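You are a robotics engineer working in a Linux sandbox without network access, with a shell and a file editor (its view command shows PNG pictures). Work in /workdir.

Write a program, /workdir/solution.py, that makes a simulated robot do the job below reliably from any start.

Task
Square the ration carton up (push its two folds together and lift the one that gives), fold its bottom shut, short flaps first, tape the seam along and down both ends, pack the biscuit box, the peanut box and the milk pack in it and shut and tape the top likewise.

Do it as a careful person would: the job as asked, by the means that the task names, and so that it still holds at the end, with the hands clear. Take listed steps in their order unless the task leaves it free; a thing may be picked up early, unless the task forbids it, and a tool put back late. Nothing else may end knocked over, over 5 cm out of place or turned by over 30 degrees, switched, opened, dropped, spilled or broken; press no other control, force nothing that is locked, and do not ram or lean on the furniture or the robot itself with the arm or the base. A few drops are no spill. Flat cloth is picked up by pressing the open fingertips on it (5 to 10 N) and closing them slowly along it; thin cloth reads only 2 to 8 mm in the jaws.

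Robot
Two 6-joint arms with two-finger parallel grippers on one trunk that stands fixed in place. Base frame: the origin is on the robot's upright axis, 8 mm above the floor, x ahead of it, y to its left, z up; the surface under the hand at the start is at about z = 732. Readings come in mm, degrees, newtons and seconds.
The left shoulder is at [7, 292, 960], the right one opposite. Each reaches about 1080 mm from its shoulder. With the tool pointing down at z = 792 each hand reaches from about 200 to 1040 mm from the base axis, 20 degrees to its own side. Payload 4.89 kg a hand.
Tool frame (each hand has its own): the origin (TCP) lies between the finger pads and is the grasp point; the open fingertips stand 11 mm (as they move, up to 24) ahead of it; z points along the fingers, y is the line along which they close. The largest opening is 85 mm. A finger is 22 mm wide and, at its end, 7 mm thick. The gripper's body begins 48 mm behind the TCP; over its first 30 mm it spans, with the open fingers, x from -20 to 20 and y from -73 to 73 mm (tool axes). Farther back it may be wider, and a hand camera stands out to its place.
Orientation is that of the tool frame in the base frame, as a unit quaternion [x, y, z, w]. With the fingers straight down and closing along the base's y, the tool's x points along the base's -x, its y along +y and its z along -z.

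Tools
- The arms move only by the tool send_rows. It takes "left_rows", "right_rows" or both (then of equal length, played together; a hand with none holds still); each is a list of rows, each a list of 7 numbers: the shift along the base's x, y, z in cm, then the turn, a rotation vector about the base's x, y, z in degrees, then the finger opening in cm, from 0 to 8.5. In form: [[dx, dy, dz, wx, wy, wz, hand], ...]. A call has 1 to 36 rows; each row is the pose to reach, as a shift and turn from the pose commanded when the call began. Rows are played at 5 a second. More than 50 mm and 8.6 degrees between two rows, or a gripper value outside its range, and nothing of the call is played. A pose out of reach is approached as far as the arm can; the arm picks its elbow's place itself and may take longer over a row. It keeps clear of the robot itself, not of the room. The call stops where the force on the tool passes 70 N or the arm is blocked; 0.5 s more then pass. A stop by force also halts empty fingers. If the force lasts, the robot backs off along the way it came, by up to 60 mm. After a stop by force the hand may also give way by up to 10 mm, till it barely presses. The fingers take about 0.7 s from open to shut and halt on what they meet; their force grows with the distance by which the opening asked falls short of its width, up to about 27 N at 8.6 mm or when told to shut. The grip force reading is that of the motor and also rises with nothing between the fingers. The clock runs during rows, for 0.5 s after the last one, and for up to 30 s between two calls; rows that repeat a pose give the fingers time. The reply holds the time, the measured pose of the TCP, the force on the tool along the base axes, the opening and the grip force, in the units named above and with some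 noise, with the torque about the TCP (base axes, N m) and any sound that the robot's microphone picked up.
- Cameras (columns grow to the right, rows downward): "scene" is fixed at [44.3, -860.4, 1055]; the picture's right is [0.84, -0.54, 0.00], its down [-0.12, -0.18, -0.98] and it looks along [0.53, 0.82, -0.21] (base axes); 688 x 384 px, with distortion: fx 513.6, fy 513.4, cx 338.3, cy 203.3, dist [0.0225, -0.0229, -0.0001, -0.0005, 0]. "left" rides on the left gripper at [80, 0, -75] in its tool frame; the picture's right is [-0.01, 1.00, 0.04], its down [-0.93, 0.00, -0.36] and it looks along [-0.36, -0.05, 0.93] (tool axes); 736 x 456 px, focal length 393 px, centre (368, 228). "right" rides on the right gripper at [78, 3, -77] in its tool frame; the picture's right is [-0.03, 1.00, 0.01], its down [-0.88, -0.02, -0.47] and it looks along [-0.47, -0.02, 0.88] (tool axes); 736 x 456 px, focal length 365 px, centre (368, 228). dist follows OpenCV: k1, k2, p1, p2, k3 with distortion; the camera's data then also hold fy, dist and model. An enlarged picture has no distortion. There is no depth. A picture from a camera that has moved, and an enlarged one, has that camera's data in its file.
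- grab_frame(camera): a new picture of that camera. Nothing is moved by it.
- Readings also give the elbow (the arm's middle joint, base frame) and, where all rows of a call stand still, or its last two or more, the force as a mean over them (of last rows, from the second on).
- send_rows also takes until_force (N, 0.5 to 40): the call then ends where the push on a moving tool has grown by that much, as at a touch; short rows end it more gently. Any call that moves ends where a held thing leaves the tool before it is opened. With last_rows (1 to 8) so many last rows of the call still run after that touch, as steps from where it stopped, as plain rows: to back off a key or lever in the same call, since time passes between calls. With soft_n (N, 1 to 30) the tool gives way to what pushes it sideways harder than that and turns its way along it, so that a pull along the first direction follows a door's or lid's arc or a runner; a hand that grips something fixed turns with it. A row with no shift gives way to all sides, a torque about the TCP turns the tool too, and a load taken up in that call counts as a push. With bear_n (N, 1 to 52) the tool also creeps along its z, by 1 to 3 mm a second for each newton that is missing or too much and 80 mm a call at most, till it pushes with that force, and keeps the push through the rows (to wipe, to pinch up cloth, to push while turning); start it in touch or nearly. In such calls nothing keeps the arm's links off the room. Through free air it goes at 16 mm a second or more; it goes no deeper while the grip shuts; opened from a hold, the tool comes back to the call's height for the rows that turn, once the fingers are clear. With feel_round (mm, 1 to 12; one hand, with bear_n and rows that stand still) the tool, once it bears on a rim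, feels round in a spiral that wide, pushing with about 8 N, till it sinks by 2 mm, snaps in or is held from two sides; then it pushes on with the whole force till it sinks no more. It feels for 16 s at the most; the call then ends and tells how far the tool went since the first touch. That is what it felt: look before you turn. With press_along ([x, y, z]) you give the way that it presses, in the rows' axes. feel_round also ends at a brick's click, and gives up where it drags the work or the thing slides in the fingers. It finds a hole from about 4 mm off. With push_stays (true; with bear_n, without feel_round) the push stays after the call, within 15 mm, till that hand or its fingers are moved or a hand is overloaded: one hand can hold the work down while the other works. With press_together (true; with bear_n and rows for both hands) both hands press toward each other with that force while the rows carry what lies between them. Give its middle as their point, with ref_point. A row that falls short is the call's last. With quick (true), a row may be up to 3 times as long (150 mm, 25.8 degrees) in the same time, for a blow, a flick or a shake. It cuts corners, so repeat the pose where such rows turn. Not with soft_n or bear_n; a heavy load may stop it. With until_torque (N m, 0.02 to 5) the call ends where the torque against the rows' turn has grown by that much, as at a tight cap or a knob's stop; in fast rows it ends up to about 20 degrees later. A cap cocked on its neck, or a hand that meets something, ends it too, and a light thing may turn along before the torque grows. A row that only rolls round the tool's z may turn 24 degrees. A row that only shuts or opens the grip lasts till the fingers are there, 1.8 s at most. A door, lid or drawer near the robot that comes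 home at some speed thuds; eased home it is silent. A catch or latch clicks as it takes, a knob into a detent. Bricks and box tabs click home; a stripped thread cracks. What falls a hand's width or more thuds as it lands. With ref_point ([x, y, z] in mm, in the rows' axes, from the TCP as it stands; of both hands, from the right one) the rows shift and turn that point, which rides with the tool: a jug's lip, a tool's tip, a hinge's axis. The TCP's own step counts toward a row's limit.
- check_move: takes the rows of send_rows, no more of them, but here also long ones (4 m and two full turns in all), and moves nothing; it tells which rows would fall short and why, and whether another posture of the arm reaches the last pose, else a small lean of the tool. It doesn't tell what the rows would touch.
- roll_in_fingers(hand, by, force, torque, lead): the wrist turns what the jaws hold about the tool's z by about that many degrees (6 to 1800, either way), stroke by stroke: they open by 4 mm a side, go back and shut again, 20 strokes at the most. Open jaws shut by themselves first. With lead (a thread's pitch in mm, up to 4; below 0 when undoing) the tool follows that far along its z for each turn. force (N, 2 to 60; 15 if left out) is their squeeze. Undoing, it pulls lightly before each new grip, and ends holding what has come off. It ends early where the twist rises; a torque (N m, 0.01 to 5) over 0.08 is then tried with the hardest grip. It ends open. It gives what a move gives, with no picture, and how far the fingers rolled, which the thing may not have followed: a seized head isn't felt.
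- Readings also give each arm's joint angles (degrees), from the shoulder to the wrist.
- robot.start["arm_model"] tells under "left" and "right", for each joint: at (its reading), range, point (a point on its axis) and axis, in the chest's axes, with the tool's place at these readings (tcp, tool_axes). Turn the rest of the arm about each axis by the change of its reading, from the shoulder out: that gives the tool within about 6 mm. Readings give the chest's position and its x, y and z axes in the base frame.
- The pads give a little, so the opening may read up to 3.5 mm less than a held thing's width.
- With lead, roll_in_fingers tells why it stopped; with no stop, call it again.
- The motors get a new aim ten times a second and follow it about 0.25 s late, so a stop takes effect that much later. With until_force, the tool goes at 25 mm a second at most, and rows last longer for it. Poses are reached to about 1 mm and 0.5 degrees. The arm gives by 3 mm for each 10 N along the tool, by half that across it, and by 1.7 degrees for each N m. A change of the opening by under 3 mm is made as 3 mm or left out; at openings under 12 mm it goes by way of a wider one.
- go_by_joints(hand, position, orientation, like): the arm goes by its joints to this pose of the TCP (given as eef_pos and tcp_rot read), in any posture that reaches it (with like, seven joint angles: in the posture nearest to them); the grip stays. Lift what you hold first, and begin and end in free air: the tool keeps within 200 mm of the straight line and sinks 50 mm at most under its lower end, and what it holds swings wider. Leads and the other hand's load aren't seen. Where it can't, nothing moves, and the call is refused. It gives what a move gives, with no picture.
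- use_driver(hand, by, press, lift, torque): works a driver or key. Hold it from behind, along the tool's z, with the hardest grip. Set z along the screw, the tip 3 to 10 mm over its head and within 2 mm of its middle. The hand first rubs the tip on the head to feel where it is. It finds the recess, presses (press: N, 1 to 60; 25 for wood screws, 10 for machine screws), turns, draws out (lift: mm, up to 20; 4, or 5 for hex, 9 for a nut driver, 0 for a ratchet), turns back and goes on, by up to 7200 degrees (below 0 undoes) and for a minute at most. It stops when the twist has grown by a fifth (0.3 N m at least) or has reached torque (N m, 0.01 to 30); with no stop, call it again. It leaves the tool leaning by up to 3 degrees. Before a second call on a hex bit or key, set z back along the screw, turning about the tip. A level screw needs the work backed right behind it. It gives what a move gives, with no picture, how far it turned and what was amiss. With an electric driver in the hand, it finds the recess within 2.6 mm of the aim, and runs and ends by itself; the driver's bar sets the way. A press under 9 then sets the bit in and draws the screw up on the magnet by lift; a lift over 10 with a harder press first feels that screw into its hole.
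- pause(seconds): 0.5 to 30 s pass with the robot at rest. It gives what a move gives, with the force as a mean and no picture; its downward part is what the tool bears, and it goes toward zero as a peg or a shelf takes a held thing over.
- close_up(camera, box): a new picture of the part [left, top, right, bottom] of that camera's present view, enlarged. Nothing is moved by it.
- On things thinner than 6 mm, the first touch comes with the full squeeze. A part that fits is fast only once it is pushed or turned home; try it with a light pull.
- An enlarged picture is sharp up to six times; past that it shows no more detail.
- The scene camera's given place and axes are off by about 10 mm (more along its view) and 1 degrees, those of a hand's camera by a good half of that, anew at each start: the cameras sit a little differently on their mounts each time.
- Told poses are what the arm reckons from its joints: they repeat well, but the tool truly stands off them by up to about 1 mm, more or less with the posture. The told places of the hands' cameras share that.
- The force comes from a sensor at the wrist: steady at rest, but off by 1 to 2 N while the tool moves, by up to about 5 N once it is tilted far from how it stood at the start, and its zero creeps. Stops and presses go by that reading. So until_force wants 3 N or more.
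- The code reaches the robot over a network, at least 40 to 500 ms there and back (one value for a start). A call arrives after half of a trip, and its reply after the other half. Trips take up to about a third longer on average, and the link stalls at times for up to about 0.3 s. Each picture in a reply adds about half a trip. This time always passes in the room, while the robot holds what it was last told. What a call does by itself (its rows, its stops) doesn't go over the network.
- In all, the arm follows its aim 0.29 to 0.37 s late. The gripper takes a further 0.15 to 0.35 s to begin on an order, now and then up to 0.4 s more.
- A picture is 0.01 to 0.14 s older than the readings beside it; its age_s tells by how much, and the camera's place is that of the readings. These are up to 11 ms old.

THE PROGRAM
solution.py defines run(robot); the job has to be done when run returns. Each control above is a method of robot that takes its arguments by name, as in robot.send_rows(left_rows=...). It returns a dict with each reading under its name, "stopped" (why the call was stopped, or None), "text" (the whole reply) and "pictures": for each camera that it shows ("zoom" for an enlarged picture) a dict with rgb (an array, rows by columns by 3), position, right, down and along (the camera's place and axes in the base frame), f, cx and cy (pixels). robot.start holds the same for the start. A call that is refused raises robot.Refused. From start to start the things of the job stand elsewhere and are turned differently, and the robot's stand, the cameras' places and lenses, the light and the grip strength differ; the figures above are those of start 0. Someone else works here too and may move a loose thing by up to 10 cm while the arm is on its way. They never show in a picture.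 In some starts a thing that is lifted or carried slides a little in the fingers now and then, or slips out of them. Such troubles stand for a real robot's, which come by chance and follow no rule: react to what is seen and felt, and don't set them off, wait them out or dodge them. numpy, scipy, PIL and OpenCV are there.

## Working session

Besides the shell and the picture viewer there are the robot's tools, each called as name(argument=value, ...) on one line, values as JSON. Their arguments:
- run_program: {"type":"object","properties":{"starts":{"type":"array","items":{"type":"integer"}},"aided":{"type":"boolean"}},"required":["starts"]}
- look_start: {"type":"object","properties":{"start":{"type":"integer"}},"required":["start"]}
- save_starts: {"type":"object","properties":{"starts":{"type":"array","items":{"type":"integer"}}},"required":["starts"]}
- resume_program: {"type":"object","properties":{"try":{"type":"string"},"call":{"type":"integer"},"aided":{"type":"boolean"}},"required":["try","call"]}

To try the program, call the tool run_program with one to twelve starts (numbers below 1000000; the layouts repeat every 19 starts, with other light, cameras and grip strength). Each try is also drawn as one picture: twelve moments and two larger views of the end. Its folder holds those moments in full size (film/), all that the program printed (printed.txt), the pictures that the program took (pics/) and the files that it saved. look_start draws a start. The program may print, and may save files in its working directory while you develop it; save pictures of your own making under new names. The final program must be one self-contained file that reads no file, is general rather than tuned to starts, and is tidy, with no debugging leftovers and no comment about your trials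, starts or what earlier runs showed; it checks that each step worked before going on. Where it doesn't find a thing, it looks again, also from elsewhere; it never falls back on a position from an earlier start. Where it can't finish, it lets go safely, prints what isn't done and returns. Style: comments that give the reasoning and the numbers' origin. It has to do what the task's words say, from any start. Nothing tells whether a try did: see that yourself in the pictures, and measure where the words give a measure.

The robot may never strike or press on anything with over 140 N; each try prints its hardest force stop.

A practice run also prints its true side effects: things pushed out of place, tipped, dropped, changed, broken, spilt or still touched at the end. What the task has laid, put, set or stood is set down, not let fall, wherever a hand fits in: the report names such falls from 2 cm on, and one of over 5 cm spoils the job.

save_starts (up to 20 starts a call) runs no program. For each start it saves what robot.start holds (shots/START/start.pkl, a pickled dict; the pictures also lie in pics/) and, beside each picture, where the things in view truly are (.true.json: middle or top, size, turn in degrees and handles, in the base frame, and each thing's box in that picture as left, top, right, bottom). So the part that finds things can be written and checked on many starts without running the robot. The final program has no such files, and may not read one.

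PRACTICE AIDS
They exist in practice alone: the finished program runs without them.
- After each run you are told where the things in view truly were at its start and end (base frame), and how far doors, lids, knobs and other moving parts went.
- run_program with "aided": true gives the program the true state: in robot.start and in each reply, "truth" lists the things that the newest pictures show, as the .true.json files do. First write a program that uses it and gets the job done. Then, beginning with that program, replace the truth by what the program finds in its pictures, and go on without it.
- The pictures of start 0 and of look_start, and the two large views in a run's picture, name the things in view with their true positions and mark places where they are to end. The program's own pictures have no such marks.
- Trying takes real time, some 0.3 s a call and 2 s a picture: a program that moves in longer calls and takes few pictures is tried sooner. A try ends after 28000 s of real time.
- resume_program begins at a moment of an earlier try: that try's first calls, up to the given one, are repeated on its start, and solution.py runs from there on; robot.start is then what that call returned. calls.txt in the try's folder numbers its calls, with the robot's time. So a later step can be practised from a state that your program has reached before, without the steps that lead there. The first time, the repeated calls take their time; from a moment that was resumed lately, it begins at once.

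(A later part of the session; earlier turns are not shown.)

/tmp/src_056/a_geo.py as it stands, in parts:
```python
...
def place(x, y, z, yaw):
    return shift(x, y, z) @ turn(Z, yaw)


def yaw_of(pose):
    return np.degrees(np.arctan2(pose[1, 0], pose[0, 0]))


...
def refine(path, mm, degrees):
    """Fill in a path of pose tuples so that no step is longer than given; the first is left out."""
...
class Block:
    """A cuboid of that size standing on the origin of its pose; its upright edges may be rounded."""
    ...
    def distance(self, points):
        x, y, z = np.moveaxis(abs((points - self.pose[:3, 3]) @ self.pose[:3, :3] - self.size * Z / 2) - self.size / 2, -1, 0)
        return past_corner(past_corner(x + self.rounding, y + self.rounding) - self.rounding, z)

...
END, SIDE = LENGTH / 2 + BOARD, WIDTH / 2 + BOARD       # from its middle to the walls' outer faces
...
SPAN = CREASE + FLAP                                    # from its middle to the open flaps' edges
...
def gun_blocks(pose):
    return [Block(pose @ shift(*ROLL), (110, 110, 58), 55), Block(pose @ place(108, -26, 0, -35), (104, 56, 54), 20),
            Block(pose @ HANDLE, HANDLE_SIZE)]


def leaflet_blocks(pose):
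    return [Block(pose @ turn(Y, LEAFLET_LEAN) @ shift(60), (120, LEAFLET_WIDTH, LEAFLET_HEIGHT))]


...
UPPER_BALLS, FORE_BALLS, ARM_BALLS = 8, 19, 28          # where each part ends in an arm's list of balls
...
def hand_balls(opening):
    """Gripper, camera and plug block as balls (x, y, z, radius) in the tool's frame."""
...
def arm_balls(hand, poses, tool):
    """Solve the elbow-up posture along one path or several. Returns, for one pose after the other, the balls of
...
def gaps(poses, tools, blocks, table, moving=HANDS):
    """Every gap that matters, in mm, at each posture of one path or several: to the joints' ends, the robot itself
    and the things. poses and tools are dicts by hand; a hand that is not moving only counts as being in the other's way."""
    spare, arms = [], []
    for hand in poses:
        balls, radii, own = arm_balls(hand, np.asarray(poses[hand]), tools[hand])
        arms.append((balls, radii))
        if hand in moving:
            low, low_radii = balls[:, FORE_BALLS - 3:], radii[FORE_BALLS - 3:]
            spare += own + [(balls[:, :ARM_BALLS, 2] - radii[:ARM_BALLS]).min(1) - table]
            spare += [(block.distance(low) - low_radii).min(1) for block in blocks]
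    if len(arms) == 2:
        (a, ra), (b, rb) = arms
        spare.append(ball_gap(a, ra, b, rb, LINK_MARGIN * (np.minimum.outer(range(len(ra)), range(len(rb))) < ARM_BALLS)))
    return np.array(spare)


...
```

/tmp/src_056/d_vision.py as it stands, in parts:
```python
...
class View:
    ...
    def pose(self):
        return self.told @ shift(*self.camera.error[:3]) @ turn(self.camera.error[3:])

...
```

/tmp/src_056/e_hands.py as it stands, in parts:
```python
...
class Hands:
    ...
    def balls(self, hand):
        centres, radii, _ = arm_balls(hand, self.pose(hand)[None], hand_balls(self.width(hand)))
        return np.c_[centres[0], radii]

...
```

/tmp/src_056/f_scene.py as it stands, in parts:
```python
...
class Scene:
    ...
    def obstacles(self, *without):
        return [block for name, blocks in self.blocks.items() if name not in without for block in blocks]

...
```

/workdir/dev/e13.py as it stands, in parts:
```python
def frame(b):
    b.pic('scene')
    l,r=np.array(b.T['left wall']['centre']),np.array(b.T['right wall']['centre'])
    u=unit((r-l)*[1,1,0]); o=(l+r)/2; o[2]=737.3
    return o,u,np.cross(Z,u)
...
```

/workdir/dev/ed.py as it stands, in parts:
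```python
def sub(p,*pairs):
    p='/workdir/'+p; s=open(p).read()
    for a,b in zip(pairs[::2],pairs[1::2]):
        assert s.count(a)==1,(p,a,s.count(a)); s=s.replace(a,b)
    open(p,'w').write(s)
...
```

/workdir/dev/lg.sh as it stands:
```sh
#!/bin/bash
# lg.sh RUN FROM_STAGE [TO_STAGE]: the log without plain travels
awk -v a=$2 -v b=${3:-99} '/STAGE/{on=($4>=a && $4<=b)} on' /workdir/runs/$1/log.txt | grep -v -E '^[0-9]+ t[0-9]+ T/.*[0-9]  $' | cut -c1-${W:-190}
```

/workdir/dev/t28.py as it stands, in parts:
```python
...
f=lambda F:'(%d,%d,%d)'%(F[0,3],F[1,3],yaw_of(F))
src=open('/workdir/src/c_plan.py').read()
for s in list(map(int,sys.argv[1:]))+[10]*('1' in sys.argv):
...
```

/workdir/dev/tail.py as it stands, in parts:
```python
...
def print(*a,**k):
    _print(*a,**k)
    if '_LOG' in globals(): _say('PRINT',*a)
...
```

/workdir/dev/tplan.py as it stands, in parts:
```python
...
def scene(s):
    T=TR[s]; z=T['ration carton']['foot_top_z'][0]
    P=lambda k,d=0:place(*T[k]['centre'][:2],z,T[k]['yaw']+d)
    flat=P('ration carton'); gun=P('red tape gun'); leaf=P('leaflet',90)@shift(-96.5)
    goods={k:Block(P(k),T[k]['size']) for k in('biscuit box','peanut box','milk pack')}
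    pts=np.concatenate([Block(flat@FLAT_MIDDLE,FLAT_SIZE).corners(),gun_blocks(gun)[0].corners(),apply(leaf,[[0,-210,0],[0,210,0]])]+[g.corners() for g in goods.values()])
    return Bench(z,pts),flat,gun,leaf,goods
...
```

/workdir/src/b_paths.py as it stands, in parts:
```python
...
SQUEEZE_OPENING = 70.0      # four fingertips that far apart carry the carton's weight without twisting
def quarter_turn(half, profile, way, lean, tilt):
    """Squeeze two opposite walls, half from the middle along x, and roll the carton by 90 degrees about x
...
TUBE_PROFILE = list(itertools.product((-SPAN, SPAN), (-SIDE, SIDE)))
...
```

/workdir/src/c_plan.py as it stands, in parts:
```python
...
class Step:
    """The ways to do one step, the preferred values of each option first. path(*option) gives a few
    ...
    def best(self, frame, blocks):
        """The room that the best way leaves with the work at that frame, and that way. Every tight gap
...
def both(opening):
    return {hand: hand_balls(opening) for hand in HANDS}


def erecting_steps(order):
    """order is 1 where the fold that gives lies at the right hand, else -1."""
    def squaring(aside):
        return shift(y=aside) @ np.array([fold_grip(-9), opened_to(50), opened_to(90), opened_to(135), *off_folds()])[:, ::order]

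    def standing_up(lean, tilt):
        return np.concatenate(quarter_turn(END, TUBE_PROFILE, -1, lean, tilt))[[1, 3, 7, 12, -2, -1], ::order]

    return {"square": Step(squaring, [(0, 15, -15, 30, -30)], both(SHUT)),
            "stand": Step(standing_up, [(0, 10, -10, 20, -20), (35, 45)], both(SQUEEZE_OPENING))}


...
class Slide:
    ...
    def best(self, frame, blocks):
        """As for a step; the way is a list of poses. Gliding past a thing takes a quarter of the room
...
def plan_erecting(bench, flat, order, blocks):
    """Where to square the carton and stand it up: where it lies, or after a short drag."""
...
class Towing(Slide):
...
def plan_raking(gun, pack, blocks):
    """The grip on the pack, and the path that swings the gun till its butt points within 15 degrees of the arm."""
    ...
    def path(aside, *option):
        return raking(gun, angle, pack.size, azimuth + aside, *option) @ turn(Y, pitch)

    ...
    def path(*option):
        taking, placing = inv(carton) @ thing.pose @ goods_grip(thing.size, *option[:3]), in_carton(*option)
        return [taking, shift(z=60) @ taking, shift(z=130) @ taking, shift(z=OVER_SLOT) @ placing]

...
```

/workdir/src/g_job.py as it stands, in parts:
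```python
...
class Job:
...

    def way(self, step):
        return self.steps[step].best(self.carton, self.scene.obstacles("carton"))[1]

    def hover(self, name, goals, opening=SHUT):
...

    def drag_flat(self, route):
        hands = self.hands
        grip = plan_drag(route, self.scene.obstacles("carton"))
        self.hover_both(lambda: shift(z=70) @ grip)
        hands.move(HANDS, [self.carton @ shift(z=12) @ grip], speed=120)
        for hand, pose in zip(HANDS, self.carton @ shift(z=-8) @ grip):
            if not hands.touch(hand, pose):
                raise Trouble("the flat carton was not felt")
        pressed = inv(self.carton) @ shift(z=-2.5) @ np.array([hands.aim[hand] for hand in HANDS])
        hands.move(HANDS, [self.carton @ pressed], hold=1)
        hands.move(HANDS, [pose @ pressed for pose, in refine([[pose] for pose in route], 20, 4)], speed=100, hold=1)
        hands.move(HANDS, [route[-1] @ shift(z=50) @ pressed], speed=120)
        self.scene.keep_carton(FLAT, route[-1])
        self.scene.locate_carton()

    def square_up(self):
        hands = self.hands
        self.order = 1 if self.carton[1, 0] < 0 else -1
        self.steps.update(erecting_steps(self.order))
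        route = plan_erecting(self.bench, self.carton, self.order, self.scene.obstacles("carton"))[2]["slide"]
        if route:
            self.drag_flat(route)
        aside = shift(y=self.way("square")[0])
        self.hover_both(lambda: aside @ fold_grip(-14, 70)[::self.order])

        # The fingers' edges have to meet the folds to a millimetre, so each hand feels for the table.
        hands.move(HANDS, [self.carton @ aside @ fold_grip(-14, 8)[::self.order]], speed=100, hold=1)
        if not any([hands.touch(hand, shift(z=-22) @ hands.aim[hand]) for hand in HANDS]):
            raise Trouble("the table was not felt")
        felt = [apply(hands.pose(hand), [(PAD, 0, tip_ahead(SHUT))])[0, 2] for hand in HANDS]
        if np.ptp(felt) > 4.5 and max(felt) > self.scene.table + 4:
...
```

```bash
cd /workdir && sed -i "s/^_wrap(globals(),'gun_raising'.*$//" dev/tail.py && head -30 dev/tplan.py; sed -n '104,107p;119,121p' runs/057_start67/calls.txt | cut -c1-300; ls runs/057_start67 | head -30; sed -n '/^def quarter_turn/,/^def turn_over_parts/p' src/b_paths.py
```

```text
import sys,time,pickle
exec(''.join(open('/workdir/src/'+f).read() for f in('a_geo.py','b_paths.py','c_plan.py')))
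TR=pickle.load(open('/workdir/dev/truths.pkl','rb'))
def scene(s):
    T=TR[s]; z=T['ration carton']['foot_top_z'][0]
    P=lambda k,d=0:place(*T[k]['centre'][:2],z,T[k]['yaw']+d)
    flat=P('ration carton'); gun=P('red tape gun'); leaf=P('leaflet',90)@shift(-96.5)
    goods={k:Block(P(k),T[k]['size']) for k in('biscuit box','peanut box','milk pack')}
    pts=np.concatenate([Block(flat@FLAT_MIDDLE,FLAT_SIZE).corners(),gun_blocks(gun)[0].corners(),apply(leaf,[[0,-210,0],[0,210,0]])]+[g.corners() for g in goods.values()])
    return Bench(z,pts),flat,gun,leaf,goods
if __name__=='__main__':
  for s in map(int,sys.argv[1:]):
    bench,flat,gun,leaf,goods=scene(s); blocks=gun_blocks(gun)+leaflet_blocks(leaf)+list(goods.values())
    f=lambda F:'(%d,%d,%d)'%(F[0,3],F[1,3],yaw_of(F))
    t=time.time(); w,A,ways=plan_erecting(bench,flat,1,blocks); print(s,f(flat),'A %.0f'%w,f(A),'%.0fs'%(time.time()-t),end=' ')
    t=time.time(); w,B,ways,sl=plan_work(bench,A,gun,np.array([g.pose[:3,3]+10*Z for g in goods.values()]),blocks); print('B %.0f'%w,f(B),sl,'%.0fs'%(time.time()-t),end=' ')
    st={**closing_steps(),**taping_steps(sl)}; print({k:round(r) for k,v in st.items() if (r:=v.best(B,blocks)[0])<16},end=' ')
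    cb=[Block(B,(2*END,2*SIDE,184)),Block(B@shift(z=135),(2*END,2*SIDE+100,30))]
    print('pick',[round(plan_packing(g.pose,g.size,e,B,cb+[b for b in blocks if b is not g])[0]) for g,e in zip(goods.values(),(1,-1,0))],flush=True)
104 159.8 s grab_frame
105 162.1 s send_rows
106 163.4 s send_rows
107 164.7 s send_rows
119 186.4 s grab_frame
120 188.6 s send_rows
121 189.9 s send_rows
calls.txt
film
film.png
log.txt
pics
printed.txt
solution.py
state00.pkl
state01.pkl
state02.pkl
state03.pkl
views.pkl
def quarter_turn(half, profile, way, lean, tilt):
    """Squeeze two opposite walls, half from the middle along x, and roll the carton by 90 degrees about x
    in that way (1 or -1). profile holds its corners (y, z) round the walls' middle; lean shifts the
    wrists' sweep. Returns the parts: approach, squeeze, carry and set down, let go."""
    def hands(angle, gap, air):
        height = max(-(y * sind(way * angle) + z * cosd(way * angle)) for y, z in profile) + air
        frame = shift(z=height) @ turn(X, way * (angle - 45) + lean)
        return [frame @ pose for pose in mirrored(finger(half + gap, 0, 0, 0, tilt, SQUEEZE_OPENING))]

    grip = -4                                           # the arms' give makes about 12 N of this
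    return ([hands(0, 25, 70), hands(0, 22, 0)], [hands(0, grip, 0)],
            [hands(angle, grip, 14) for angle in range(0, 91, 10)] + [hands(90, grip, air) for air in (9, 4, 0.5)],
            [hands(90, 6, 0.5), hands(90, 22, 3), hands(90, 30, 70)])


TUBE_PROFILE = list(itertools.product((-SPAN, SPAN), (-SIDE, SIDE)))


def turn_over_parts(second, way, lean, tilt):
```

```bash
cd /workdir && cat > dev/t31.py <<'E'
__name__='x'
exec(open('/workdir/dev/tplan.py').read())
bench,flat,gun,leaf,goods=scene(10); z=747.8
print({k:(g.pose[:3,3],g.size) for k,g in goods.items()})
C=place(766.3,-130.1,z,-76.8)
pe=Block(place(640,100,z,67),(85,49,36)); pe0=Block(place(643,93,z,66),(85,49,36))
parts=quarter_turn(END,TUBE_PROFILE,-1,20,35)
P=np.array([C@p[0] for p in refine(parts[0],12,5)]+[C@parts[1][0][0]])
b,r,_=arm_balls('left',P,hand_balls(70))
for k in range(len(P)):
    d=pe.distance(b[k])-r; d0=pe0.distance(b[k])-r; t=b[k,:28,2]-r[:28]-z
    print(k,'peanut',d.argmin(),d.min().round(1),d0.min().round(1),'table',t.argmin(),t.min().round(1),b[k,[18,22,23,26,27]].round())
E
python3 dev/t31.py | tail -42
```

```text
{'biscuit box': (array([776., 142., 749.]), array([116.,  46.,  40.])), 'peanut box': (array([643.,  93., 749.]), array([86., 50., 34.])), 'milk pack': (array([814.,  63., 749.]), array([42., 34., 97.]))}
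0 peanut 35 54.5 53.2 table 23 57.3 [[530. 241. 873.]
 [486. 122. 873.]
 [478. 125. 849.]
 [519. 110. 966.]
 [481. 127. 982.]]
1 peanut 35 43.4 41.7 table 23 45.7 [[530. 241. 861.]
 [486. 121. 861.]
 [478. 124. 837.]
 [519. 109. 955.]
 [481. 127. 970.]]
2 peanut 35 32.4 30.3 table 23 34.0 [[530. 240. 849.]
 [487. 121. 849.]
 [478. 124. 826.]
 [519. 109. 943.]
 [481. 126. 959.]]
3 peanut 35 21.9 19.2 table 23 22.3 [[531. 240. 838.]
 [487. 120. 838.]
 [479. 123. 814.]
 [519. 108. 931.]
 [481. 126. 947.]]
4 peanut 35 12.2 8.4 table 23 10.7 [[531. 239. 826.]
 [487. 120. 826.]
 [479. 123. 802.]
 [519. 108. 920.]
 [481. 125. 935.]]
5 peanut 35 4.3 -1.2 table 23 -1.0 [[531. 239. 814.]
 [487. 119. 814.]
 [479. 122. 791.]
 [520. 107. 908.]
 [481. 125. 924.]]
6 peanut 35 27.9 20.8 table 23 -1.0 [[542. 213. 814.]
 [493.  95. 814.]
 [485.  99. 791.]
 [525.  82. 908.]
 [487. 100. 924.]]
```

```bash
cd /workdir && cat > dev/t32.py <<'E'
__name__='x'
exec(open('/workdir/dev/tplan.py').read())
f=lambda F:'(%d,%d,%d)'%(F[0,3],F[1,3],round(yaw_of(F)))
def detail(step,frame,blocks,way):
    k=step.options.index(way); poses=frame@step.paths[k:k+1]
    g=gaps({h:poses[:,:,j] for j,h in enumerate(step.tools)},step.tools,blocks,frame[2,3]).min(1)
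    names=['stretch','fold','swing','roll','pitch','body','self','table']+['g','g','g','leaf','bis','pea','milk']
    names=['L'+n for n in names]+['R'+n for n in names]+['arms']
    return {n:round(v) for n,v in zip(names,g) if v<14}
for s in map(int,sys.argv[1:]):
    bench,flat,gun,leaf,goods=scene(s); blocks=gun_blocks(gun)+leaflet_blocks(leaf)+list(goods.values())
    w,A,ways=plan_erecting(bench,flat,1,blocks); st=erecting_steps(1)
    print(s,f(flat),'A %.0f'%w,f(A),*[(k,ways[k],detail(st[k],A,blocks,ways[k])) for k in st],flush=True)
E
cat dev/all.sh; time bash dev/all.sh dev/t32.py
```

```text
export OMP_NUM_THREADS=1; cd /workdir
(python3 $1 0 2 4 6 8 10 12 14 16 18 > /tmp/a.txt 2>&1 & python3 $1 1 3 5 7 9 11 13 15 17 > /tmp/b.txt 2>&1; wait); sort -n /tmp/a.txt /tmp/b.txt
0 (402,-167,-79) A 30 (487,-226,-100) ('square', (-30,), {}) ('stand', (-20, 45), {})
1 (738,-180,-101) A 17 (656,-179,-100) ('square', (-30,), {}) ('stand', (0, 35), {})
2 (646,-164,-23) A 19 (615,-130,-60) ('square', (-15,), {}) ('stand', (10, 35), {})
3 (454,-103,-116) A 21 (388,-125,-60) ('square', (15,), {}) ('stand', (-10, 35), {})
4 (665,-163,-117) A 17 (585,-196,-100) ('square', (30,), {}) ('stand', (-20, 35), {})
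5 (781,-180,-98) A 30 (699,-200,-80) ('square', (-30,), {}) ('stand', (0, 35), {})
6 (741,-181,-106) A 18 (701,-218,-90) ('square', (0,), {}) ('stand', (10, 35), {})
7 (699,-213,-121) A 35 (619,-207,-70) ('square', (0,), {}) ('stand', (0, 35), {})
8 (331,-156,-62) A 32 (411,-208,-80) ('square', (0,), {}) ('stand', (-20, 35), {})
9 (664,-227,-91) A 33 (658,-171,-70) ('square', (0,), {}) ('stand', (0, 45), {})
10 (795,-145,-55) A 5 (762,-133,-80) ('square', (-30,), {}) ('stand', (10, 45), {'Lpea': 6, 'Lmilk': 8, 'Rstretch': 5})
11 (456,-147,-78) A 20 (522,-186,-100) ('square', (-30,), {}) ('stand', (-20, 45), {})
12 (509,-122,-131) A 23 (419,-129,-70) ('square', (15,), {}) ('stand', (-10, 35), {})
13 (467,-33,-78) A 27 (573,-12,-100) ('square', (-30,), {}) ('stand', (-20, 45), {})
14 (406,-149,-90) A 35 (402,-153,-70) ('square', (-30,), {}) ('stand', (-10, 35), {})
15 (643,-154,-92) A 35 (643,-154,-92) ('square', (-15,), {}) ('stand', (0, 35), {})
16 (501,-210,-113) A 35 (533,-204,-90) ('square', (0,), {}) ('stand', (-10, 35), {})
17 (356,-122,-103) A 34 (396,-124,-70) ('square', (-15,), {}) ('stand', (-10, 35), {})
18 (635,-167,-94) A 35 (670,-166,-90) ('square', (30,), {}) ('stand', (0, 35), {})
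real	0m10.949s
user	0m20.684s
sys	0m0.943s
```

```bash
cd /workdir && python3 - <<'E'
import sys; sys.path.insert(0,'dev')
from ed import *
sub('src/a_geo.py','''            spare += own + [(balls[:, :ARM_BALLS, 2] - radii[:ARM_BALLS]).min(1) - table]
''','''            over_table = (balls[:, :ARM_BALLS, 2] - radii[:ARM_BALLS]).min(1) - table
            spare += own + [2 * over_table - 10]        # unlike the loose things, it does not give way
''')
E
cat > dev/t33.py <<'E'
__name__='x'
exec(open('/workdir/dev/tplan.py').read())
bench,flat,gun,leaf,goods=scene(10); A=place(767,-131,749,-76)
bl=leaflet_blocks(leaf)+list(goods.values())+[Block(A,(2*END,2*SIDE,2*SPAN))]; m=goods['milk pack']
_b=by_right_hand
def by_right_hand(*a):
    r=_b(*a); print(r); return r
g,p,gun2=plan_raking(gun,m,[b for b in bl if b is not m]); print(p[:,:3,3].round(), yaw_of(gun2)); print(p[1].round(2))
E
python3 dev/t33.py; dev/mk.sh 4; time bash dev/all.sh dev/tB.py
```

```text
(np.float64(13.394818038180262), (0, 15))
(np.float64(17.08979441500287), (-10, 68, 90))
[[1114. -459.  894.]
 [1114. -459.  834.]
 [1076. -454.  834.]
 [1040. -441.  834.]
 [1007. -421.  834.]
 [ 980. -395.  834.]] 19.830419958289944
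[[-1.50000e-01  3.70000e-01  9.20000e-01  1.11448e+03]
 [ 9.80000e-01 -3.00000e-02  1.80000e-01 -4.58520e+02]
 [ 1.00000e-01  9.30000e-01 -3.60000e-01  8.34100e+02]
 [ 0.00000e+00  0.00000e+00  0.00000e+00  1.00000e+00]]
0 B 8 (432,-96,170) 26 {'tape end': 8} C (472,-176,170) [29, 35, 35] D 20 (504,-24,170) 26    10s
1 B 14 (720,-144,170) 26  C (720,-264,170) [33, 35, 35] D 20 (720,-120,170) 26    4s
2 B 22 (648,-120,200) 26  C stay [35, 33, 22] D 12 (648,-120,200) 32  stay  9s
3 B 13 (528,-72,170) 26  C (528,-112,170) [35, 33, 21] D 20 (480,-48,170) 26   tow 35 (547,-504,319) back (544,-523,349) 35 9s
4 B 28 (624,-168,160) 26  C (624,-248,160) [34, 35, 35] D 20 (624,-144,160) 26    8s
5 B 11 (708,-132,175) 32  C (748,-172,175) [6, 4, 35] D 20 (720,-120,170) 26    42s
6 B 8 (720,-192,170) 32 {'tape end': 8, 'short': 9} C stay [25, 15, 35] D 20 (744,-144,170) 26    6s
7 B 7 (624,-192,210) 26 {'short': 7} C stay [33, 27, 19] D 19 (624,-192,210) 26  stay  10s
8 B 0 (492,-324,215) 32 {'tape end': 10, 'short': 0, 'over': 2} C stay [35, 33, 35] D 20 (504,-336,220) 26    64s
9 B 14 (672,-156,165) 26  C stay [34, 33, 29] D 12 (672,-156,165) 32  stay  87s
10 B -1 (756,-72,165) 26 {'short': -1, 'over': -1} C (796,-112,195) [8, 35, 7] D 17 (744,0,160) 26   tow 35 (930,-332,20) back (1156,-327,45) 15 19s
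11 B 25 (504,-96,160) 26  C (504,-136,160) [35, 34, 29] D 20 (504,-120,160) 26    6s
12 B 16 (504,-144,160) 26  C stay [35, 35, 20] D 20 (504,-120,160) 26   tow 35 (430,-512,44) back (417,-499,14) 35 6s
13 B 35 (552,-24,170) 26  C stay [35, 33, 35] D 30 (552,-24,170) 26  stay  1s
14 B 13 (504,-96,160) 26  C (504,-136,160) [30, 31, 35] D 20 (480,-120,160) 26    10s
15 B 27 (648,-96,170) 26  C (648,-176,170) [35, 32, 35] D 20 (648,-144,160) 26    2s
16 B 24 (504,-72,170) 26  C (544,-112,170) [35, 34, 26] D 20 (480,-48,170) 26    8s
17 B 10 (432,-84,170) 32 {'over': 10} C (432,-164,170) [35, 35, 31] D 20 (504,-48,170) 26   tow 35 (524,-535,303) back (516,-553,333) 35 75s
18 B 31 (648,-120,160) 26  C stay [34, 35, 7] D 23 (648,-120,160) 26  stay  7s
real	4m16.337s
user	6m36.963s
sys	0m22.491s
```

run_program(starts=[67,10], aided=true)

```text
start 67: the program ran to its end; ended at 430 s after 233 calls; force stops 0; side effects: none; picture: runs/058_start67/film.png
truly, at the start (base frame, mm): ration carton middle [795.0, -145.0, 751.0], turned -55.0 degrees; biscuit box middle [776.0, 142.0, 770.0], turned -137.0 degrees; ration carton inside top [754.0, -174.0, 823.0], turned -55.0 degrees; peanut box middle [643.0, 93.0, 767.0], turned 66.0 degrees; milk pack middle [814.0, 63.0, 798.0], turned -16.0 degrees; ration carton left bottom flap middle [703.0, -167.0, 758.0], turned to 0.0 degrees (shut 90.0, open 0.0)
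truly, at the end (base frame, mm): ration carton middle [734.0, -140.0, 876.0], turned -15.0 degrees; biscuit box middle [776.0, 142.0, 770.0], turned -137.0 degrees; ration carton inside top [753.0, -71.0, 926.0], turned -15.0 degrees; peanut box middle [643.0, 93.0, 767.0], turned 66.0 degrees; milk pack middle [814.0, 63.0, 798.0], turned -16.0 degrees; ration carton front bottom flap middle [734.0, -140.0, 967.0], turned to 0.2 degrees (shut 90.0, open 0.0); ration carton left bottom flap middle [660.0, -46.0, 963.0], turned to 0.0 degrees (shut 90.0, open 0.0); ration carton back bottom flap middle [793.0, -9.0, 967.0], turned to 0.0 degrees (shut 90.0, open 0.0); ration carton right bottom flap middle [866.0, -104.0, 963.0], turned to -0.0 degrees (shut 90.0, open 0.0); ration carton left wall middle [660.0, -46.0, 876.0], turned to 80.9 degrees (shut 90.0, open 0.0); ration carton back wall middle [793.0, -9.0, 876.0], turned to 99.1 degrees (shut 90.0, open 0.0); ration carton right wall middle [866.0, -103.0, 876.0], turned to 80.9 degrees (shut 90.0, open 0.0); ration carton front top flap middle [734.0, -141.0, 785.0], turned to -0.2 degrees (shut 90.0, open 0.0); ration carton left top flap middle [660.0, -46.0, 789.0], turned to 0.0 degrees (shut 90.0, open 0.0)
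truly, parts that move: ration carton left bottom flap turns from 90 (shut) to 0 (open) degrees: 0 at the start, 0 to 0 on the way, 0 at the end; ration carton back bottom flap turns from 90 (shut) to 0 (open) degrees: 0 at the start, 0 to 0 on the way, 0 at the end; ration carton right bottom flap turns from 90 (shut) to 0 (open) degrees: -0 at the start, -0 to -0 on the way, -0 at the end; ration carton left wall turns from 90 (shut) to 0 (open) degrees: 2 at the start, 2 to 134.8 on the way, 80.9 at the end; ration carton left top flap turns from 90 (shut) to 0 (open) degrees: 0 at the start, 0 to 0 on the way, 0 at the end; ration carton front bottom flap turns from 90 (shut) to 0 (open) degrees: 0 at the start, 0 to 0.2 on the way, 0.2 at the end; ration carton front top flap turns from 90 (shut) to 0 (open) degrees: 0 at the start, -0.2 to 0 on the way, -0.2 at the end; ration carton back wall turns from 90 (shut) to 0 (open) degrees: 178 at the start, 45.2 to 178 on the way, 99.1 at the end
real 490

start 10: the program ran to its end; ended at 279 s after 156 calls; force stops 0; side effects: none; picture: runs/058_start10/film.png
truly, at the start (base frame, mm): ration carton middle [795.0, -145.0, 751.0], turned -55.0 degrees; biscuit box middle [776.0, 142.0, 770.0], turned -137.0 degrees; ration carton inside top [754.0, -174.0, 823.0], turned -55.0 degrees; peanut box middle [643.0, 93.0, 767.0], turned 66.0 degrees; milk pack middle [814.0, 63.0, 798.0], turned -16.0 degrees; ration carton left bottom flap middle [703.0, -167.0, 758.0], turned to 0.0 degrees (shut 90.0, open 0.0); ration carton front bottom flap middle [720.0, -198.0, 751.0], turned to 0.0 degrees (shut 90.0, open 0.0); ration carton back bottom flap middle [800.0, -312.0, 760.0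], turned to 0.0 degrees (shut 90.0, open 0.0); ration carton left wall middle [775.0, -117.0, 758.0], turned to 2.0 degrees (shut 90.0, open 0.0); ration carton right bottom flap middle [824.0, -339.0, 754.0], turned to -0.0 degrees (shut 90.0, open 0.0); ration carton back wall middle [875.0, -260.0, 760.0], turned to 178.0 degrees (shut 90.0, open 0.0); ration carton right wall middle [895.0, -289.0, 754.0], turned to 2.0 degrees (shut 90.0, open 0.0); ration carton left top flap middle [846.0, -66.0, 758.0], turned to 0.0 degrees (shut 90.0, open 0.0); ration carton front top flap middle [870.0, -93.0, 751.0], turned to 0.0 degrees (shut 90.0, open 0.0); ration carton back top flap middle [950.0, -207.0, 760.0], turned to 0.0 degrees (shut 90.0, open 0.0); ration carton right top flap middle [967.0, -238.0, 754.0], turned to -0.0 degrees (shut 90.0, open 0.0)
truly, at the end (base frame, mm): ration carton middle [768.0, -137.0, 751.0], turned -77.0 degrees; ration carton inside top [720.0, -149.0, 823.0], turned -77.0 degrees; milk pack middle [814.0, 63.0, 798.0], turned -16.0 degrees
truly, parts that move: ration carton left bottom flap turns from 90 (shut) to 0 (open) degrees: 0 at the start, 0 to 0 on the way, 0 at the end; ration carton front bottom flap turns from 90 (shut) to 0 (open) degrees: 0 at the start, 0 to 0 on the way, 0 at the end; ration carton back bottom flap turns from 90 (shut) to 0 (open) degrees: 0 at the start, 0 to 0 on the way, 0 at the end; ration carton left wall turns from 90 (shut) to 0 (open) degrees: 2 at the start, 2 to 135 on the way, 88.3 at the end; ration carton right bottom flap turns from 90 (shut) to 0 (open) degrees: -0 at the start, -0 to -0 on the way, -0 at the end; ration carton back wall turns from 90 (shut) to 0 (open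) degrees: 178 at the start, 45 to 178 on the way, 91.7 at the end; ration carton right wall turns from 90 (shut) to 0 (open) degrees: 2 at the start, 2 to 135 on the way, 88.3 at the end; ration carton left top flap turns from 90 (shut) to 0 (open) degrees: 0 at the start, 0 to 0 on the way, 0 at the end
Letting go, because a move was stopped (stopped in row 3 (left hand): the arm was blocked; the commanded pose is now the measured one).
Letting go, because a move was stopped (stopped in row 3 (left hand): the arm was blocked; the commanded pose is now the measured one).
Letting go, because a move was stopped (stopped in row 3 (left hand): the arm was blocked; the commanded pose is now the measured one).
Letting go, because a move was stopped (stopped in row 2 (left hand): the arm was blocked; the commanded pose is now the measured one).
Not done: stand it bottom up; slide it to where there is room; fold the bottom's short flaps; fold the bottom's long flaps; tape the bottom; tip the carton onto its end; set it upright; slide it clear of the goods; open its top; pack the biscuit box; pack the peanut box; pack the milk pack; slide the full carton to where there is room; fold the top's short flaps; fold the top's long flaps; tape the top; put the tape gun back; take the hands away
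real 289
```

```bash
cd /workdir; W=150 dev/lg.sh 058_start10 1 2 | grep -E "way|plan|roll/|locate_carton" | head -24; echo; W=150 dev/lg.sh 058_start67 2 4 | grep -v -E " = W|# spot|still_there" | head -60
```

```text
69 # plan A 5 (761.3 -134.5 749.5 -80.0)
83 # fit locate_carton/drag_flat/square_up (767.0 -136.4 749.5 -77.1) [] 0.78 from (761.3 -134.5 749.5 -80.0)
83 # way square (-30,) 21
100 # fit locate_carton/square_up/persist (767.0 -138.1 748.7 -76.7) [88.2] 0.90 from (767.0 -136.4 748.7 -77.1)
100 # way stand (20, 35) -12
104 # still carton hover/roll/stand_up 0.65
105 t175 roll/stand_up/persist L(3.0 0.1 0.2) R(0.4 1.9 0.5) g0,0 w 70.0 70.0  
106 t177 roll/stand_up/persist L(3.5 0.0 0.1) R(0.5 2.0 -0.6) g0,0 w 70.0 70.0  ['stopped in row 3 (left hand): the arm was blocked']
115 # fit locate_carton/put_in_order/persist (766.9 -137.9 748.7 -76.8) [88.1] 0.91 from (767.0 -138.1 748.7 -76.7)
115 # way stand (20, 35) -12
119 # still carton hover/roll/stand_up 0.65
120 t204 roll/stand_up/persist L(2.9 0.0 0.1) R(0.9 1.1 0.5) g0,0 w 70.0 70.4  
121 t206 roll/stand_up/persist L(3.4 0.6 0.5) R(-0.4 2.1 -0.9) g0,0 w 70.0 70.4  ['stopped in row 3 (left hand): the arm was blocked']
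130 # fit locate_carton/put_in_order/persist (767.0 -137.9 748.7 -76.7) [88.2] 0.90 from (766.9 -137.9 748.7 -76.8)
130 # way stand (20, 35) -12
134 # still carton hover/roll/stand_up 0.59
135 t233 roll/stand_up/persist L(3.0 0.1 0.5) R(0.1 1.5 -0.3) g0,0 w 70.0 70.0  
136 t235 roll/stand_up/persist L(3.0 0.5 -0.3) R(-0.2 2.0 -0.4) g0,0 w 70.0 70.0  ['stopped in row 3 (left hand): the arm was blocked']
145 # fit locate_carton/put_in_order/persist (767.0 -138.1 748.7 -76.7) [88.1] 0.88 from (767.0 -137.9 748.7 -76.7)
145 # way stand (20, 35) -12
149 # still carton hover/roll/stand_up 0.66
150 t262 roll/stand_up/persist L(2.6 -0.2 0.1) R(-0.1 1.9 0.8) g0,0 w 70.4 70.8  
151 t265 roll/stand_up/persist L(2.8 0.4 -0.2) R(0.2 2.4 0.0) g0,0 w 70.4 70.8  ['stopped in row 2 (left hand): the arm was blocked']

100 # STAGE 2 stand it bottom up
100 # way stand (20, 35) -12
104 # still carton hover/roll/stand_up 0.38
105 t160 roll/stand_up/persist L(0.8 -0.9 0.8) R(-2.5 1.9 0.5) g0,0 w 69.9 69.9  
106 t162 roll/stand_up/persist L(-2.4 10.2 0.2) R(0.1 -9.2 0.6) g2,2 w 70.4 70.4  
107 t168 roll/stand_up/persist L(-1.8 10.0 0.7) R(1.4 -7.6 -0.7) g2,1 w 74.8 74.8  
108 t170 roll/stand_up/persist L(0.5 0.5 0.1) R(-0.4 0.5 -0.7) g0,0 w 74.3 74.3  
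112 # fit locate_carton/roll/stand_up (767.7 -135.1 748.0 -75.3) [90.1  0.2 -2.8  0.5  1.6] 0.84 from (766.2 -133.4 748.0 -76.8)
112 # STAGE 3 slide it to where there is room
116 # still gun glance/slide_to_work/persist 0.47
125 # fit locate/find_again/glance (1201.9 -319.2 748.0 69.9) [] 0.67 from 
135 # fit locate/find_again/glance (1200.3 -319.4 748.0 69.0) [] 0.74 from 
135 # fit locate/find_again/glance (1200.7 -319.3 748.0 68.8) [] 0.69 from 
139 # still biscuit box glance/slide_to_work/persist 0.90
143 # still peanut box glance/slide_to_work/persist 0.92
147 # still milk pack glance/slide_to_work/persist 0.93
156 # fit locate/find_again/rake (813.4 64.2 748.0 163.9) [40.9 33.1 97.3] 0.92 from 
159 # still milk pack hover/take/pick_up 0.89
160 t251 take/pick_up/rake L(0.3 0.1 -0.2) R(-0.7 0.2 0.5) g0,0 w 49.2 49.7  
161 t254 grip/take/pick_up L(0.5 -0.2 -0.1) R(-1.3 0.1 0.9) g0,18 w 49.2 31.5  
162 t256 pick_up/rake/ready_gun L(0.7 0.1 -0.2) R(-0.2 0.6 -2.6) g0,18 w 49.2 31.5  
165 t272 rake/ready_gun/slide_to_work L(0.2 0.0 0.1) R(-0.7 0.5 -1.1) g0,18 w 49.2 31.5  
166 t275 rake/ready_gun/slide_to_work L(-0.1 -0.3 -0.1) R(-0.7 0.7 -1.4) g0,18 w 49.2 31.5  
167 t276 rake/ready_gun/slide_to_work L(0.0 -0.1 0.1) R(-1.2 0.6 -1.7) g0,18 w 49.2 31.5  
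170 t286 put_back/rake/ready_gun L(-0.3 0.2 0.3) R(-0.8 0.8 -1.2) g0,18 w 49.2 31.5  
171 t289 touch/put_back/rake L(-0.2 0.1 0.3) R(-0.1 -0.1 0.8) g0,18 w 49.2 31.5  ['stopped in row 11 (right hand): touch']
172 t291 grip/release/put_back L(0.0 0.0 0.6) R(-0.5 0.2 0.4) g0,0 w 49.2 49.9  
173 t293 put_back/rake/ready_gun L(0.0 -0.1 0.4) R(0.0 0.7 -0.8) g0,0 w 49.2 49.9  
182 # fit locate/find_again/rake (1196.6 -313.9 748.0 13.3) [] 0.78 from 
185 # still gun hover/take/tow 0.28
194 # fit locate/find_again/hover (1197.1 -314.4 748.0 13.3) [] 0.66 from 
204 # fit locate/find_again/hover (1196.6 -313.7 748.0 13.3) [] 0.65 from 
204 # fit locate/find_again/hover (1196.8 -314.2 748.0 13.3) [] 0.67 from 
207 # still gun hover/take/tow 0.27
208 t364 take/tow/ready_gun L(-0.1 -0.1 -0.3) R(-1.9 0.8 1.2) g0,0 w 49.9 49.9  
209 t367 grip/take/tow L(0.2 -0.4 -0.2) R(-2.5 1.3 1.4) g0,40 w 49.9 22.1  
210 t374 tow/ready_gun/slide_to_work L(-0.2 -0.3 -0.2) R(-1.7 1.2 -0.2) g0,40 w 49.9 22.1  
211 t376 grip/tow/ready_gun L(0.0 -0.4 -0.2) R(-2.1 1.4 0.2) g0,0 w 49.9 50.4  
212 t377 tow/ready_gun/slide_to_work L(0.1 -0.1 -0.1) R(-2.3 0.3 -0.3) g0,0 w 49.9 50.4  
215 = MOVED red tape gun (array([1195., -316.,  778.]), 14.0, 0) -> (array([ 917., -342.,  778.]), 13.0, 0)
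221 # fit locate/find_again/tow (918.3 -340.6 748.0 12.6) [] 0.80 from 
221 # plan B -1 (756.0 -72.0 748.0 165.0)
224 # still carton hover/pull/slide_to_work 0.83
225 t414 pull/slide_to_work/persist L(0.3 -0.2 1.3) R(-0.9 1.2 -0.2) g0,0 w 40.0 40.0  
226 t416 grip/pull/slide_to_work L(0.3 -0.1 1.2) R(-0.6 1.0 -0.2) g35,0 w 3.7 40.0  
227 t421 pull/slide_to_work/persist L(-0.1 -1.2 0.9) R(-0.7 0.3 -0.4) g35,0 w 3.7 40.0  
228 t424 grip/pull/slide_to_work L(0.1 -0.8 1.1) R(-0.5 0.3 -0.3) g0,0 w 40.0 40.0  
229 t425 pull/slide_to_work/persist L(0.2 -0.6 0.6) R(-0.3 0.5 -0.8) g0,0 w 40.0 40.0  
233 # fit locate_carton/pull/slide_to_work (761.8 -72.9 748.0 -15.6) [82.9 -0.3  1.4  1.2  0.9] 0.83 from (756.0 -72.0 748.0 -15.0)
233 # STAGE 4 fold the bottom's short flaps
233 # PRINT real 490
```

```bash
cd /workdir && for r in runs/057_* runs/050_* runs/048_*; do echo $(basename $r) $(grep -m1 "locate_carton/pull/slide" $r/log.txt | sed 's/.*\[\s*\([0-9.]*\).*/\1/') $(grep -m1 "locate_carton/fold_long" $r/log.txt | sed 's/.*\[\s*\([0-9.]*\).*/\1/'); done | tr '\n' ';'; cat > dev/t34.py <<'E'
import sys; sys.argv=sys.argv[:1]
exec(open('/workdir/dev/t32.py').read())
bench,flat,gun,leaf,goods=scene(10); blocks=gun_blocks(gun)+leaflet_blocks(leaf)+list(goods.values())
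st=Step(lambda lean,tilt: np.concatenate(quarter_turn(END, TUBE_PROFILE, -1, lean, tilt))[[1, 3, 7, 12, -2, -1]],[(0,5,10,15,20),(28,35,40,45)],both(SQUEEZE_OPENING))
for w in st.options: print(w,detail(st,place(767,-138,749,-76.7),blocks,w))
E
echo; python3 dev/t34.py
```

```text
057_start57 83.2 87.5;057_start60 84.6 87.7;057_start62 84.1 88.;057_start65 87.9 87.8;057_start66 84.9 88.;057_start67;057_start69 83.3 87.9;057_start72 83.3 87.1;057_start74 82.7 87.7;057_start75 82.8 88.;050_start46 87.6 87.5;050_start49 84.4 87.8;050_start50 86.4 87.4;050_start51 82.6 88.5;050_start52 84.4 88.3;050_start54 84.9 87.9;050_start55 85.4 87.9;050_start58 82.1 87.5;050_start59 83.7 86.9;050_start61 84.5 87.8;048_start24 84.5 88.1;048_start25 83.9 88.;048_start26 83. 87.5;048_start28 85.2 87.9;048_start38 82.4 87.4;048_start41 91.7 87.9;
(0, 28) {'Lmilk': 11, 'Rstretch': -101}
(0, 35) {'Lmilk': 7, 'Rstretch': -91}
(0, 40) {'Lmilk': 4, 'Rstretch': -82}
(0, 45) {'Lmilk': 3, 'Rstretch': -72}
(5, 28) {'Rstretch': -76}
(5, 35) {'Lmilk': 11, 'Rstretch': -67}
(5, 40) {'Lmilk': 8, 'Rstretch': -59}
(5, 45) {'Lpea': 12, 'Lmilk': 6, 'Rstretch': -51}
(10, 28) {'Rstretch': -49}
(10, 35) {'Rstretch': -41}
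(10, 40) {'Lpea': 10, 'Lmilk': 13, 'Rstretch': -35}
(10, 45) {'Lpea': 6, 'Lmilk': 10, 'Rstretch': -28}
(15, 28) {'Rstretch': -20}
(15, 35) {'Lpea': 10, 'Rstretch': -15}
(15, 40) {'Ltable': 10, 'Lpea': 5, 'Rstretch': -10}
(15, 45) {'Ltable': -8, 'Lpea': 1, 'Rstretch': -5}
(20, 28) {'Ltable': 6, 'Lpea': 14, 'Rstretch': 9}
(20, 35) {'Ltable': -12, 'Lpea': 5, 'Rstretch': 13}
(20, 40) {'Ltable': -26, 'Lpea': 1}
(20, 45) {'Ltable': -41, 'Lpea': -2, 'Rswing': 7}
```

```bash
cd /workdir && python3 - <<'E'
import sys; sys.path.insert(0,'dev')
from ed import *
sub('src/c_plan.py','''[(0, 10, -10, 20, -20), (35, 45)], both(SQUEEZE_OPENING))}''','''[(0, 10, -10, 20, -20), (35, 45, 28)], both(SQUEEZE_OPENING))}''')
sub('src/g_job.py','''        route = plan_erecting(self.bench, self.carton, self.order, self.scene.obstacles("carton"))[2]["slide"]
        if route:
            self.drag_flat(route)
''','''        for _ in range(2):          # it lags a little behind the fingers, so a tight place may take a second drag
            self.drag_flat(plan_erecting(self.bench, self.carton, self.order, self.scene.obstacles("carton"))[2]["slide"])
            if min(self.best("square")[0], self.best("stand")[0]) > 0:
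                break
''','''    def drag_flat(self, route):
        hands = self.hands
''','''    def drag_flat(self, route):
        """Slide the flat carton along a route under the fingertips."""
        if not route:
            return
        hands = self.hands
''','''    def way(self, step):
        return self.steps[step].best(self.carton, self.scene.obstacles("carton"))[1]
''','''    def best(self, step):
        return self.steps[step].best(self.carton, self.scene.obstacles("carton"))

    def way(self, step):
        return self.best(step)[1]
''')
E
dev/mk.sh; python3 dev/tabs.py 057_start57 057_start60 057_start62 057_start65 057_start66 057_start69 057_start72 057_start74 057_start75
```

```text
057_start57 ['51 mm (0.46)', '60 mm (0.59)'] ['5.0/22.1 6.0/22.4 ', '6.6/22.4 6.8/22.9 ']
057_start57 ['? mm (-1.00)', '99 mm (0.76)'] ['4.9/22.1 6.2/22.4 ', '5.6/22.1 7.6/22.4 ']
057_start60 ['59 mm (0.85)', '60 mm (0.60)'] ['5.8/22.0 ', '7.0/22.0 7.1/22.0 ']
057_start60 ['? mm (-1.00)', '99 mm (0.72)'] ['5.1/22.0 6.3/22.0 ', '7.9/22.0 9.6/22.3 ']
057_start62 ['? mm (-1.00)', '61 mm (0.43)'] ['5.0/22.0 7.1/22.3 ', '7.0/22.0 7.9/22.3 ']
057_start62 ['? mm (-1.00)', '80 mm (0.64)'] ['5.9/22.0 ', '6.9/22.3 7.6/22.3 ']
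057_start65 ['59 mm (0.32)', '62 mm (0.47)'] ['5.6/22.1 ', '7.2/22.4 8.0/22.4 ']
057_start65 ['46 mm (0.33)', '76 mm (0.43)'] ['5.9/22.1 ', '6.3/22.1 8.1/22.1 ']
057_start66 ['? mm (-1.00)', '60 mm (0.32)'] ['6.1/22.1 ', '4.5/22.1 5.4/22.1 7.4/22.1 ']
057_start66 ['? mm (-1.00)', '99 mm (0.49)'] ['7.1/22.1 ', '5.6/22.1 7.2/22.1 ']
057_start69 ['60 mm (0.63)', '60 mm (0.67)'] ['6.2/22.1 ', '8.0/22.1 8.3/22.1 ']
057_start69 ['? mm (-1.00)', '99 mm (0.75)'] ['4.6/22.1 6.9/22.1 ', '9.4/22.1 9.6/22.4 ']
057_start72 ['? mm (-1.00)', '60 mm (0.72)'] ['6.1/22.0 ', '7.6/22.0 8.4/22.0 ']
057_start72 ['? mm (-1.00)', '99 mm (0.76)'] ['6.2/22.0 ', '6.6/22.0 7.8/22.0 ']
057_start74 ['63 mm (0.61)', '60 mm (0.59)'] ['5.8/22.0 ', '5.1/22.8 5.3/23.2 ']
057_start74 ['68 mm (0.46)', '99 mm (0.56)'] ['5.1/22.5 5.6/22.8 ', '6.2/22.0 7.6/22.5 ']
057_start75 ['? mm (-1.00)', '64 mm (0.67)'] ['6.0/22.0 ', '6.5/22.0 7.4/22.4 ']
057_start75 ['? mm (-1.00)', '99 mm (0.83)'] ['6.2/22.0 ', '5.5/22.0 7.5/22.4 ']
```

View /workdir/dev/m.png

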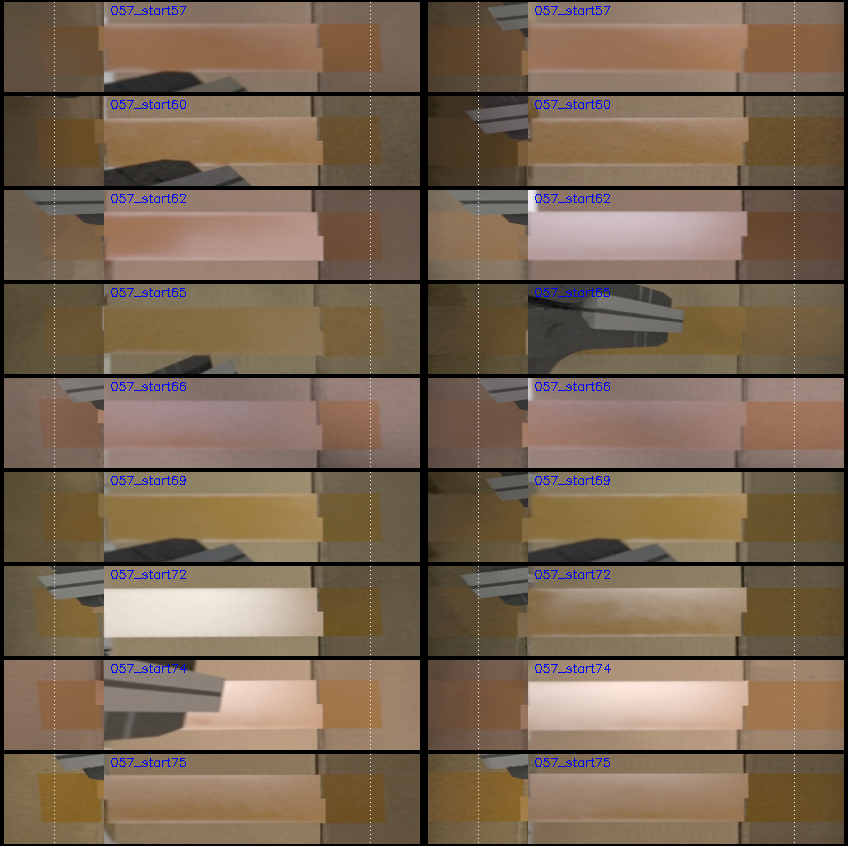

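```bash
cd /workdir && for r in 057_start74 057_start62; do grep -B3 -A3 "PRINT Letting" runs/$r/log.txt | cut -c1-190; grep -E "STAGE|MOVED" runs/$r/log.txt | cut -c1-120 | awk '{printf "%s; ", $0}' | cut -c1-1500; echo; done
```

```text
280 t541 run_tape/lay_strip/tape L(-0.9 0.7 -2.0) R(-2.4 1.2 -2.6) g0,20 w 85.2 22.0  
280 # tape heard [True, True, True]
282 t544 T/put_back L(0.0 0.5 -1.6) R(-2.7 0.7 1.3) g0,12 w 85.2 0.0 thud, thud ['stopped in row 8 (right hand): the held thing left the tool']
282 # PRINT Letting go, because the load slipped from the fingers.
284 t548 T/let_go L(-0.3 -0.6 -0.5) R(-0.5 0.9 -0.2) g0,13 w 85.2 0.0  
286 t552 T/locate_carton L(0.8 1.5 -1.1) R(-1.1 0.8 0.5) g11,13 w 0.0 0.0  
287 = W87 B 90 - 90 90 T 0 - 0 1 C[395, -142, 859] y-13.0 t90 M[414.  -73.5 859. ]
0 # STAGE 0 find the things; 95 # STAGE 1 square the carton up; 126 # STAGE 2 stand it bottom up; 146 # STAGE 3 slide it to where there is room; 173 = MOVED red tape gun (array([ 516., -553.,  761.]), -27.0, 0) -> (array([ 524., -537.,  761.]), -56.0, 0); 191 # STAGE 4 fold the bottom's short flaps; 202 # STAGE 5 fold the bottom's long flaps; 213 # STAGE 6 tape the bottom; 301 = MOVED red tape gun (array([ 524., -537.,  761.]), -56.0, 0) -> (array([ 629., -204.,  761.]), 109.0, 0); 301 = MOVED leaflet (array([ 779., -215.,  865.]), -104.0, 0) -> (array([ 845., -229.,  865.]), -90.0, 0); 323 = MOVED red tape gun (array([ 629., -204.,  761.]), 109.0, 0) -> (array([ 532., -553.,  761.]), -57.0, 0); 344 # STAGE 7 tip the carton onto its end; 357 # STAGE 8 set it upright; 378 # STAGE 9 slide it clear of the goods; 390 # STAGE 10 open its top; 401 # STAGE 11 pack the biscuit box; 428 = MOVED biscuit box (array([571., 226., 754.]), -110.0, 0) -> (array([ 370., -153.,  761.]), -103.0, 0);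 429 # STAGE 12 pack the peanut box; 454 = MOVED peanut box (array([406.,  87., 751.]), 162.0, 0) -> (array([ 473., -178.,  758.]), -103.0, 0); 455 # STAGE 13 pack the milk pack; 480 = MOVED milk pack (array([559.,   4., 777.]), -70.0, 0) -> (array([ 421., -167.,  781.]), -103.0, 0); 481 # STAGE 14 slide the full carton to where there is room; 492 = MOVED biscuit box (array([ 371., -153.,  761.]), -103.0, 0) -> (array([451., -41., 761.]), -104.0, 0); 492 = MOVED peanut box (array([ 473., -178.,  758.

445 # tape heard [True, True, True]
447 t761 T/put_back L(0.2 0.2 -0.1) R(-2.9 -0.7 -3.2) g0,31 w 84.7 22.0  
448 t763 put_back/lay_strip/tape L(0.2 -0.1 0.1) R(-4.1 0.2 1.7) g0,24 w 84.7 0.0  ['stopped in row 5 (right hand): the held thing left the tool']
448 # PRINT Letting go, because the load slipped from the fingers.
449 t765 let_go/persist L(0.2 -0.5 0.2) R(-4.4 -0.2 0.5) g0,25 w 84.7 0.0  ['right hand out of reach, approached as far as the arm can: row 10 (row 10: joint 3 at its end (1 is at the should
451 t769 T/let_go L(-0.2 0.1 0.1) R(-0.3 0.0 -0.1) g0,25 w 84.7 0.0  
453 t773 T/locate_carton L(1.0 0.1 -0.6) R(-2.2 -0.2 0.4) g23,25 w 0.0 0.0  
0 # STAGE 0 find the things; 69 # STAGE 1 square the carton up; 100 # STAGE 2 stand it bottom up; 112 = MOVED milk pack (array([588., 161., 792.]), -180.0, 0) -> (array([597., 149., 792.]), -178.0, 0); 113 # STAGE 3 slide it to where there is room; 150 # STAGE 4 fold the bottom's short flaps; 161 # STAGE 5 fold the bottom's long flaps; 172 # STAGE 6 tape the bottom; 237 # STAGE 7 tip the carton onto its end; 249 # STAGE 8 set it upright; 261 # STAGE 9 slide it clear of the goods; 273 # STAGE 10 open its top; 284 # STAGE 11 pack the biscuit box; 309 = MOVED biscuit box (array([741.,  52., 766.]), 26.0, 0) -> (array([ 661., -181.,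  773.]), 97.0, 0); 310 # STAGE 12 pack the peanut box; 335 = MOVED peanut box (array([741., 138., 762.]), 30.0, 0) -> (array([ 765., -169.,  770.]), 96.0, 0); 336 # STAGE 13 pack the milk pack; 361 = MOVED milk pack (array([596., 149., 792.]), -174.0, 0) -> (array([ 714., -175.,  796.]), -84.0, 0); 362 # STAGE 14 slide the full carton to where there is room; 373 = MOVED biscuit box (array([ 661., -181.,  773.]), 97.0, 0) -> (array([645.,  11., 773.]), 97.0, 0); 373 = MOVED peanut box (array([ 765., -169.,  770.]), 96.0, 0) -> (array([749.,  23., 770.]), 96.0, 0); 373 = MOVED milk pack (array([ 714., -175.,  796.]), -84.0, 0) -> (array([697.,  18., 796.]), -83.0, 0); 374 # STAGE 15 fold the top's short flaps; 385 # STAGE 16 fold the top's long flaps; 397 # STAGE 17 tape the top; 462 = MOVED red tape gun (array([ 941., -573.,  773.]), 68.0, 0) -> (array
```

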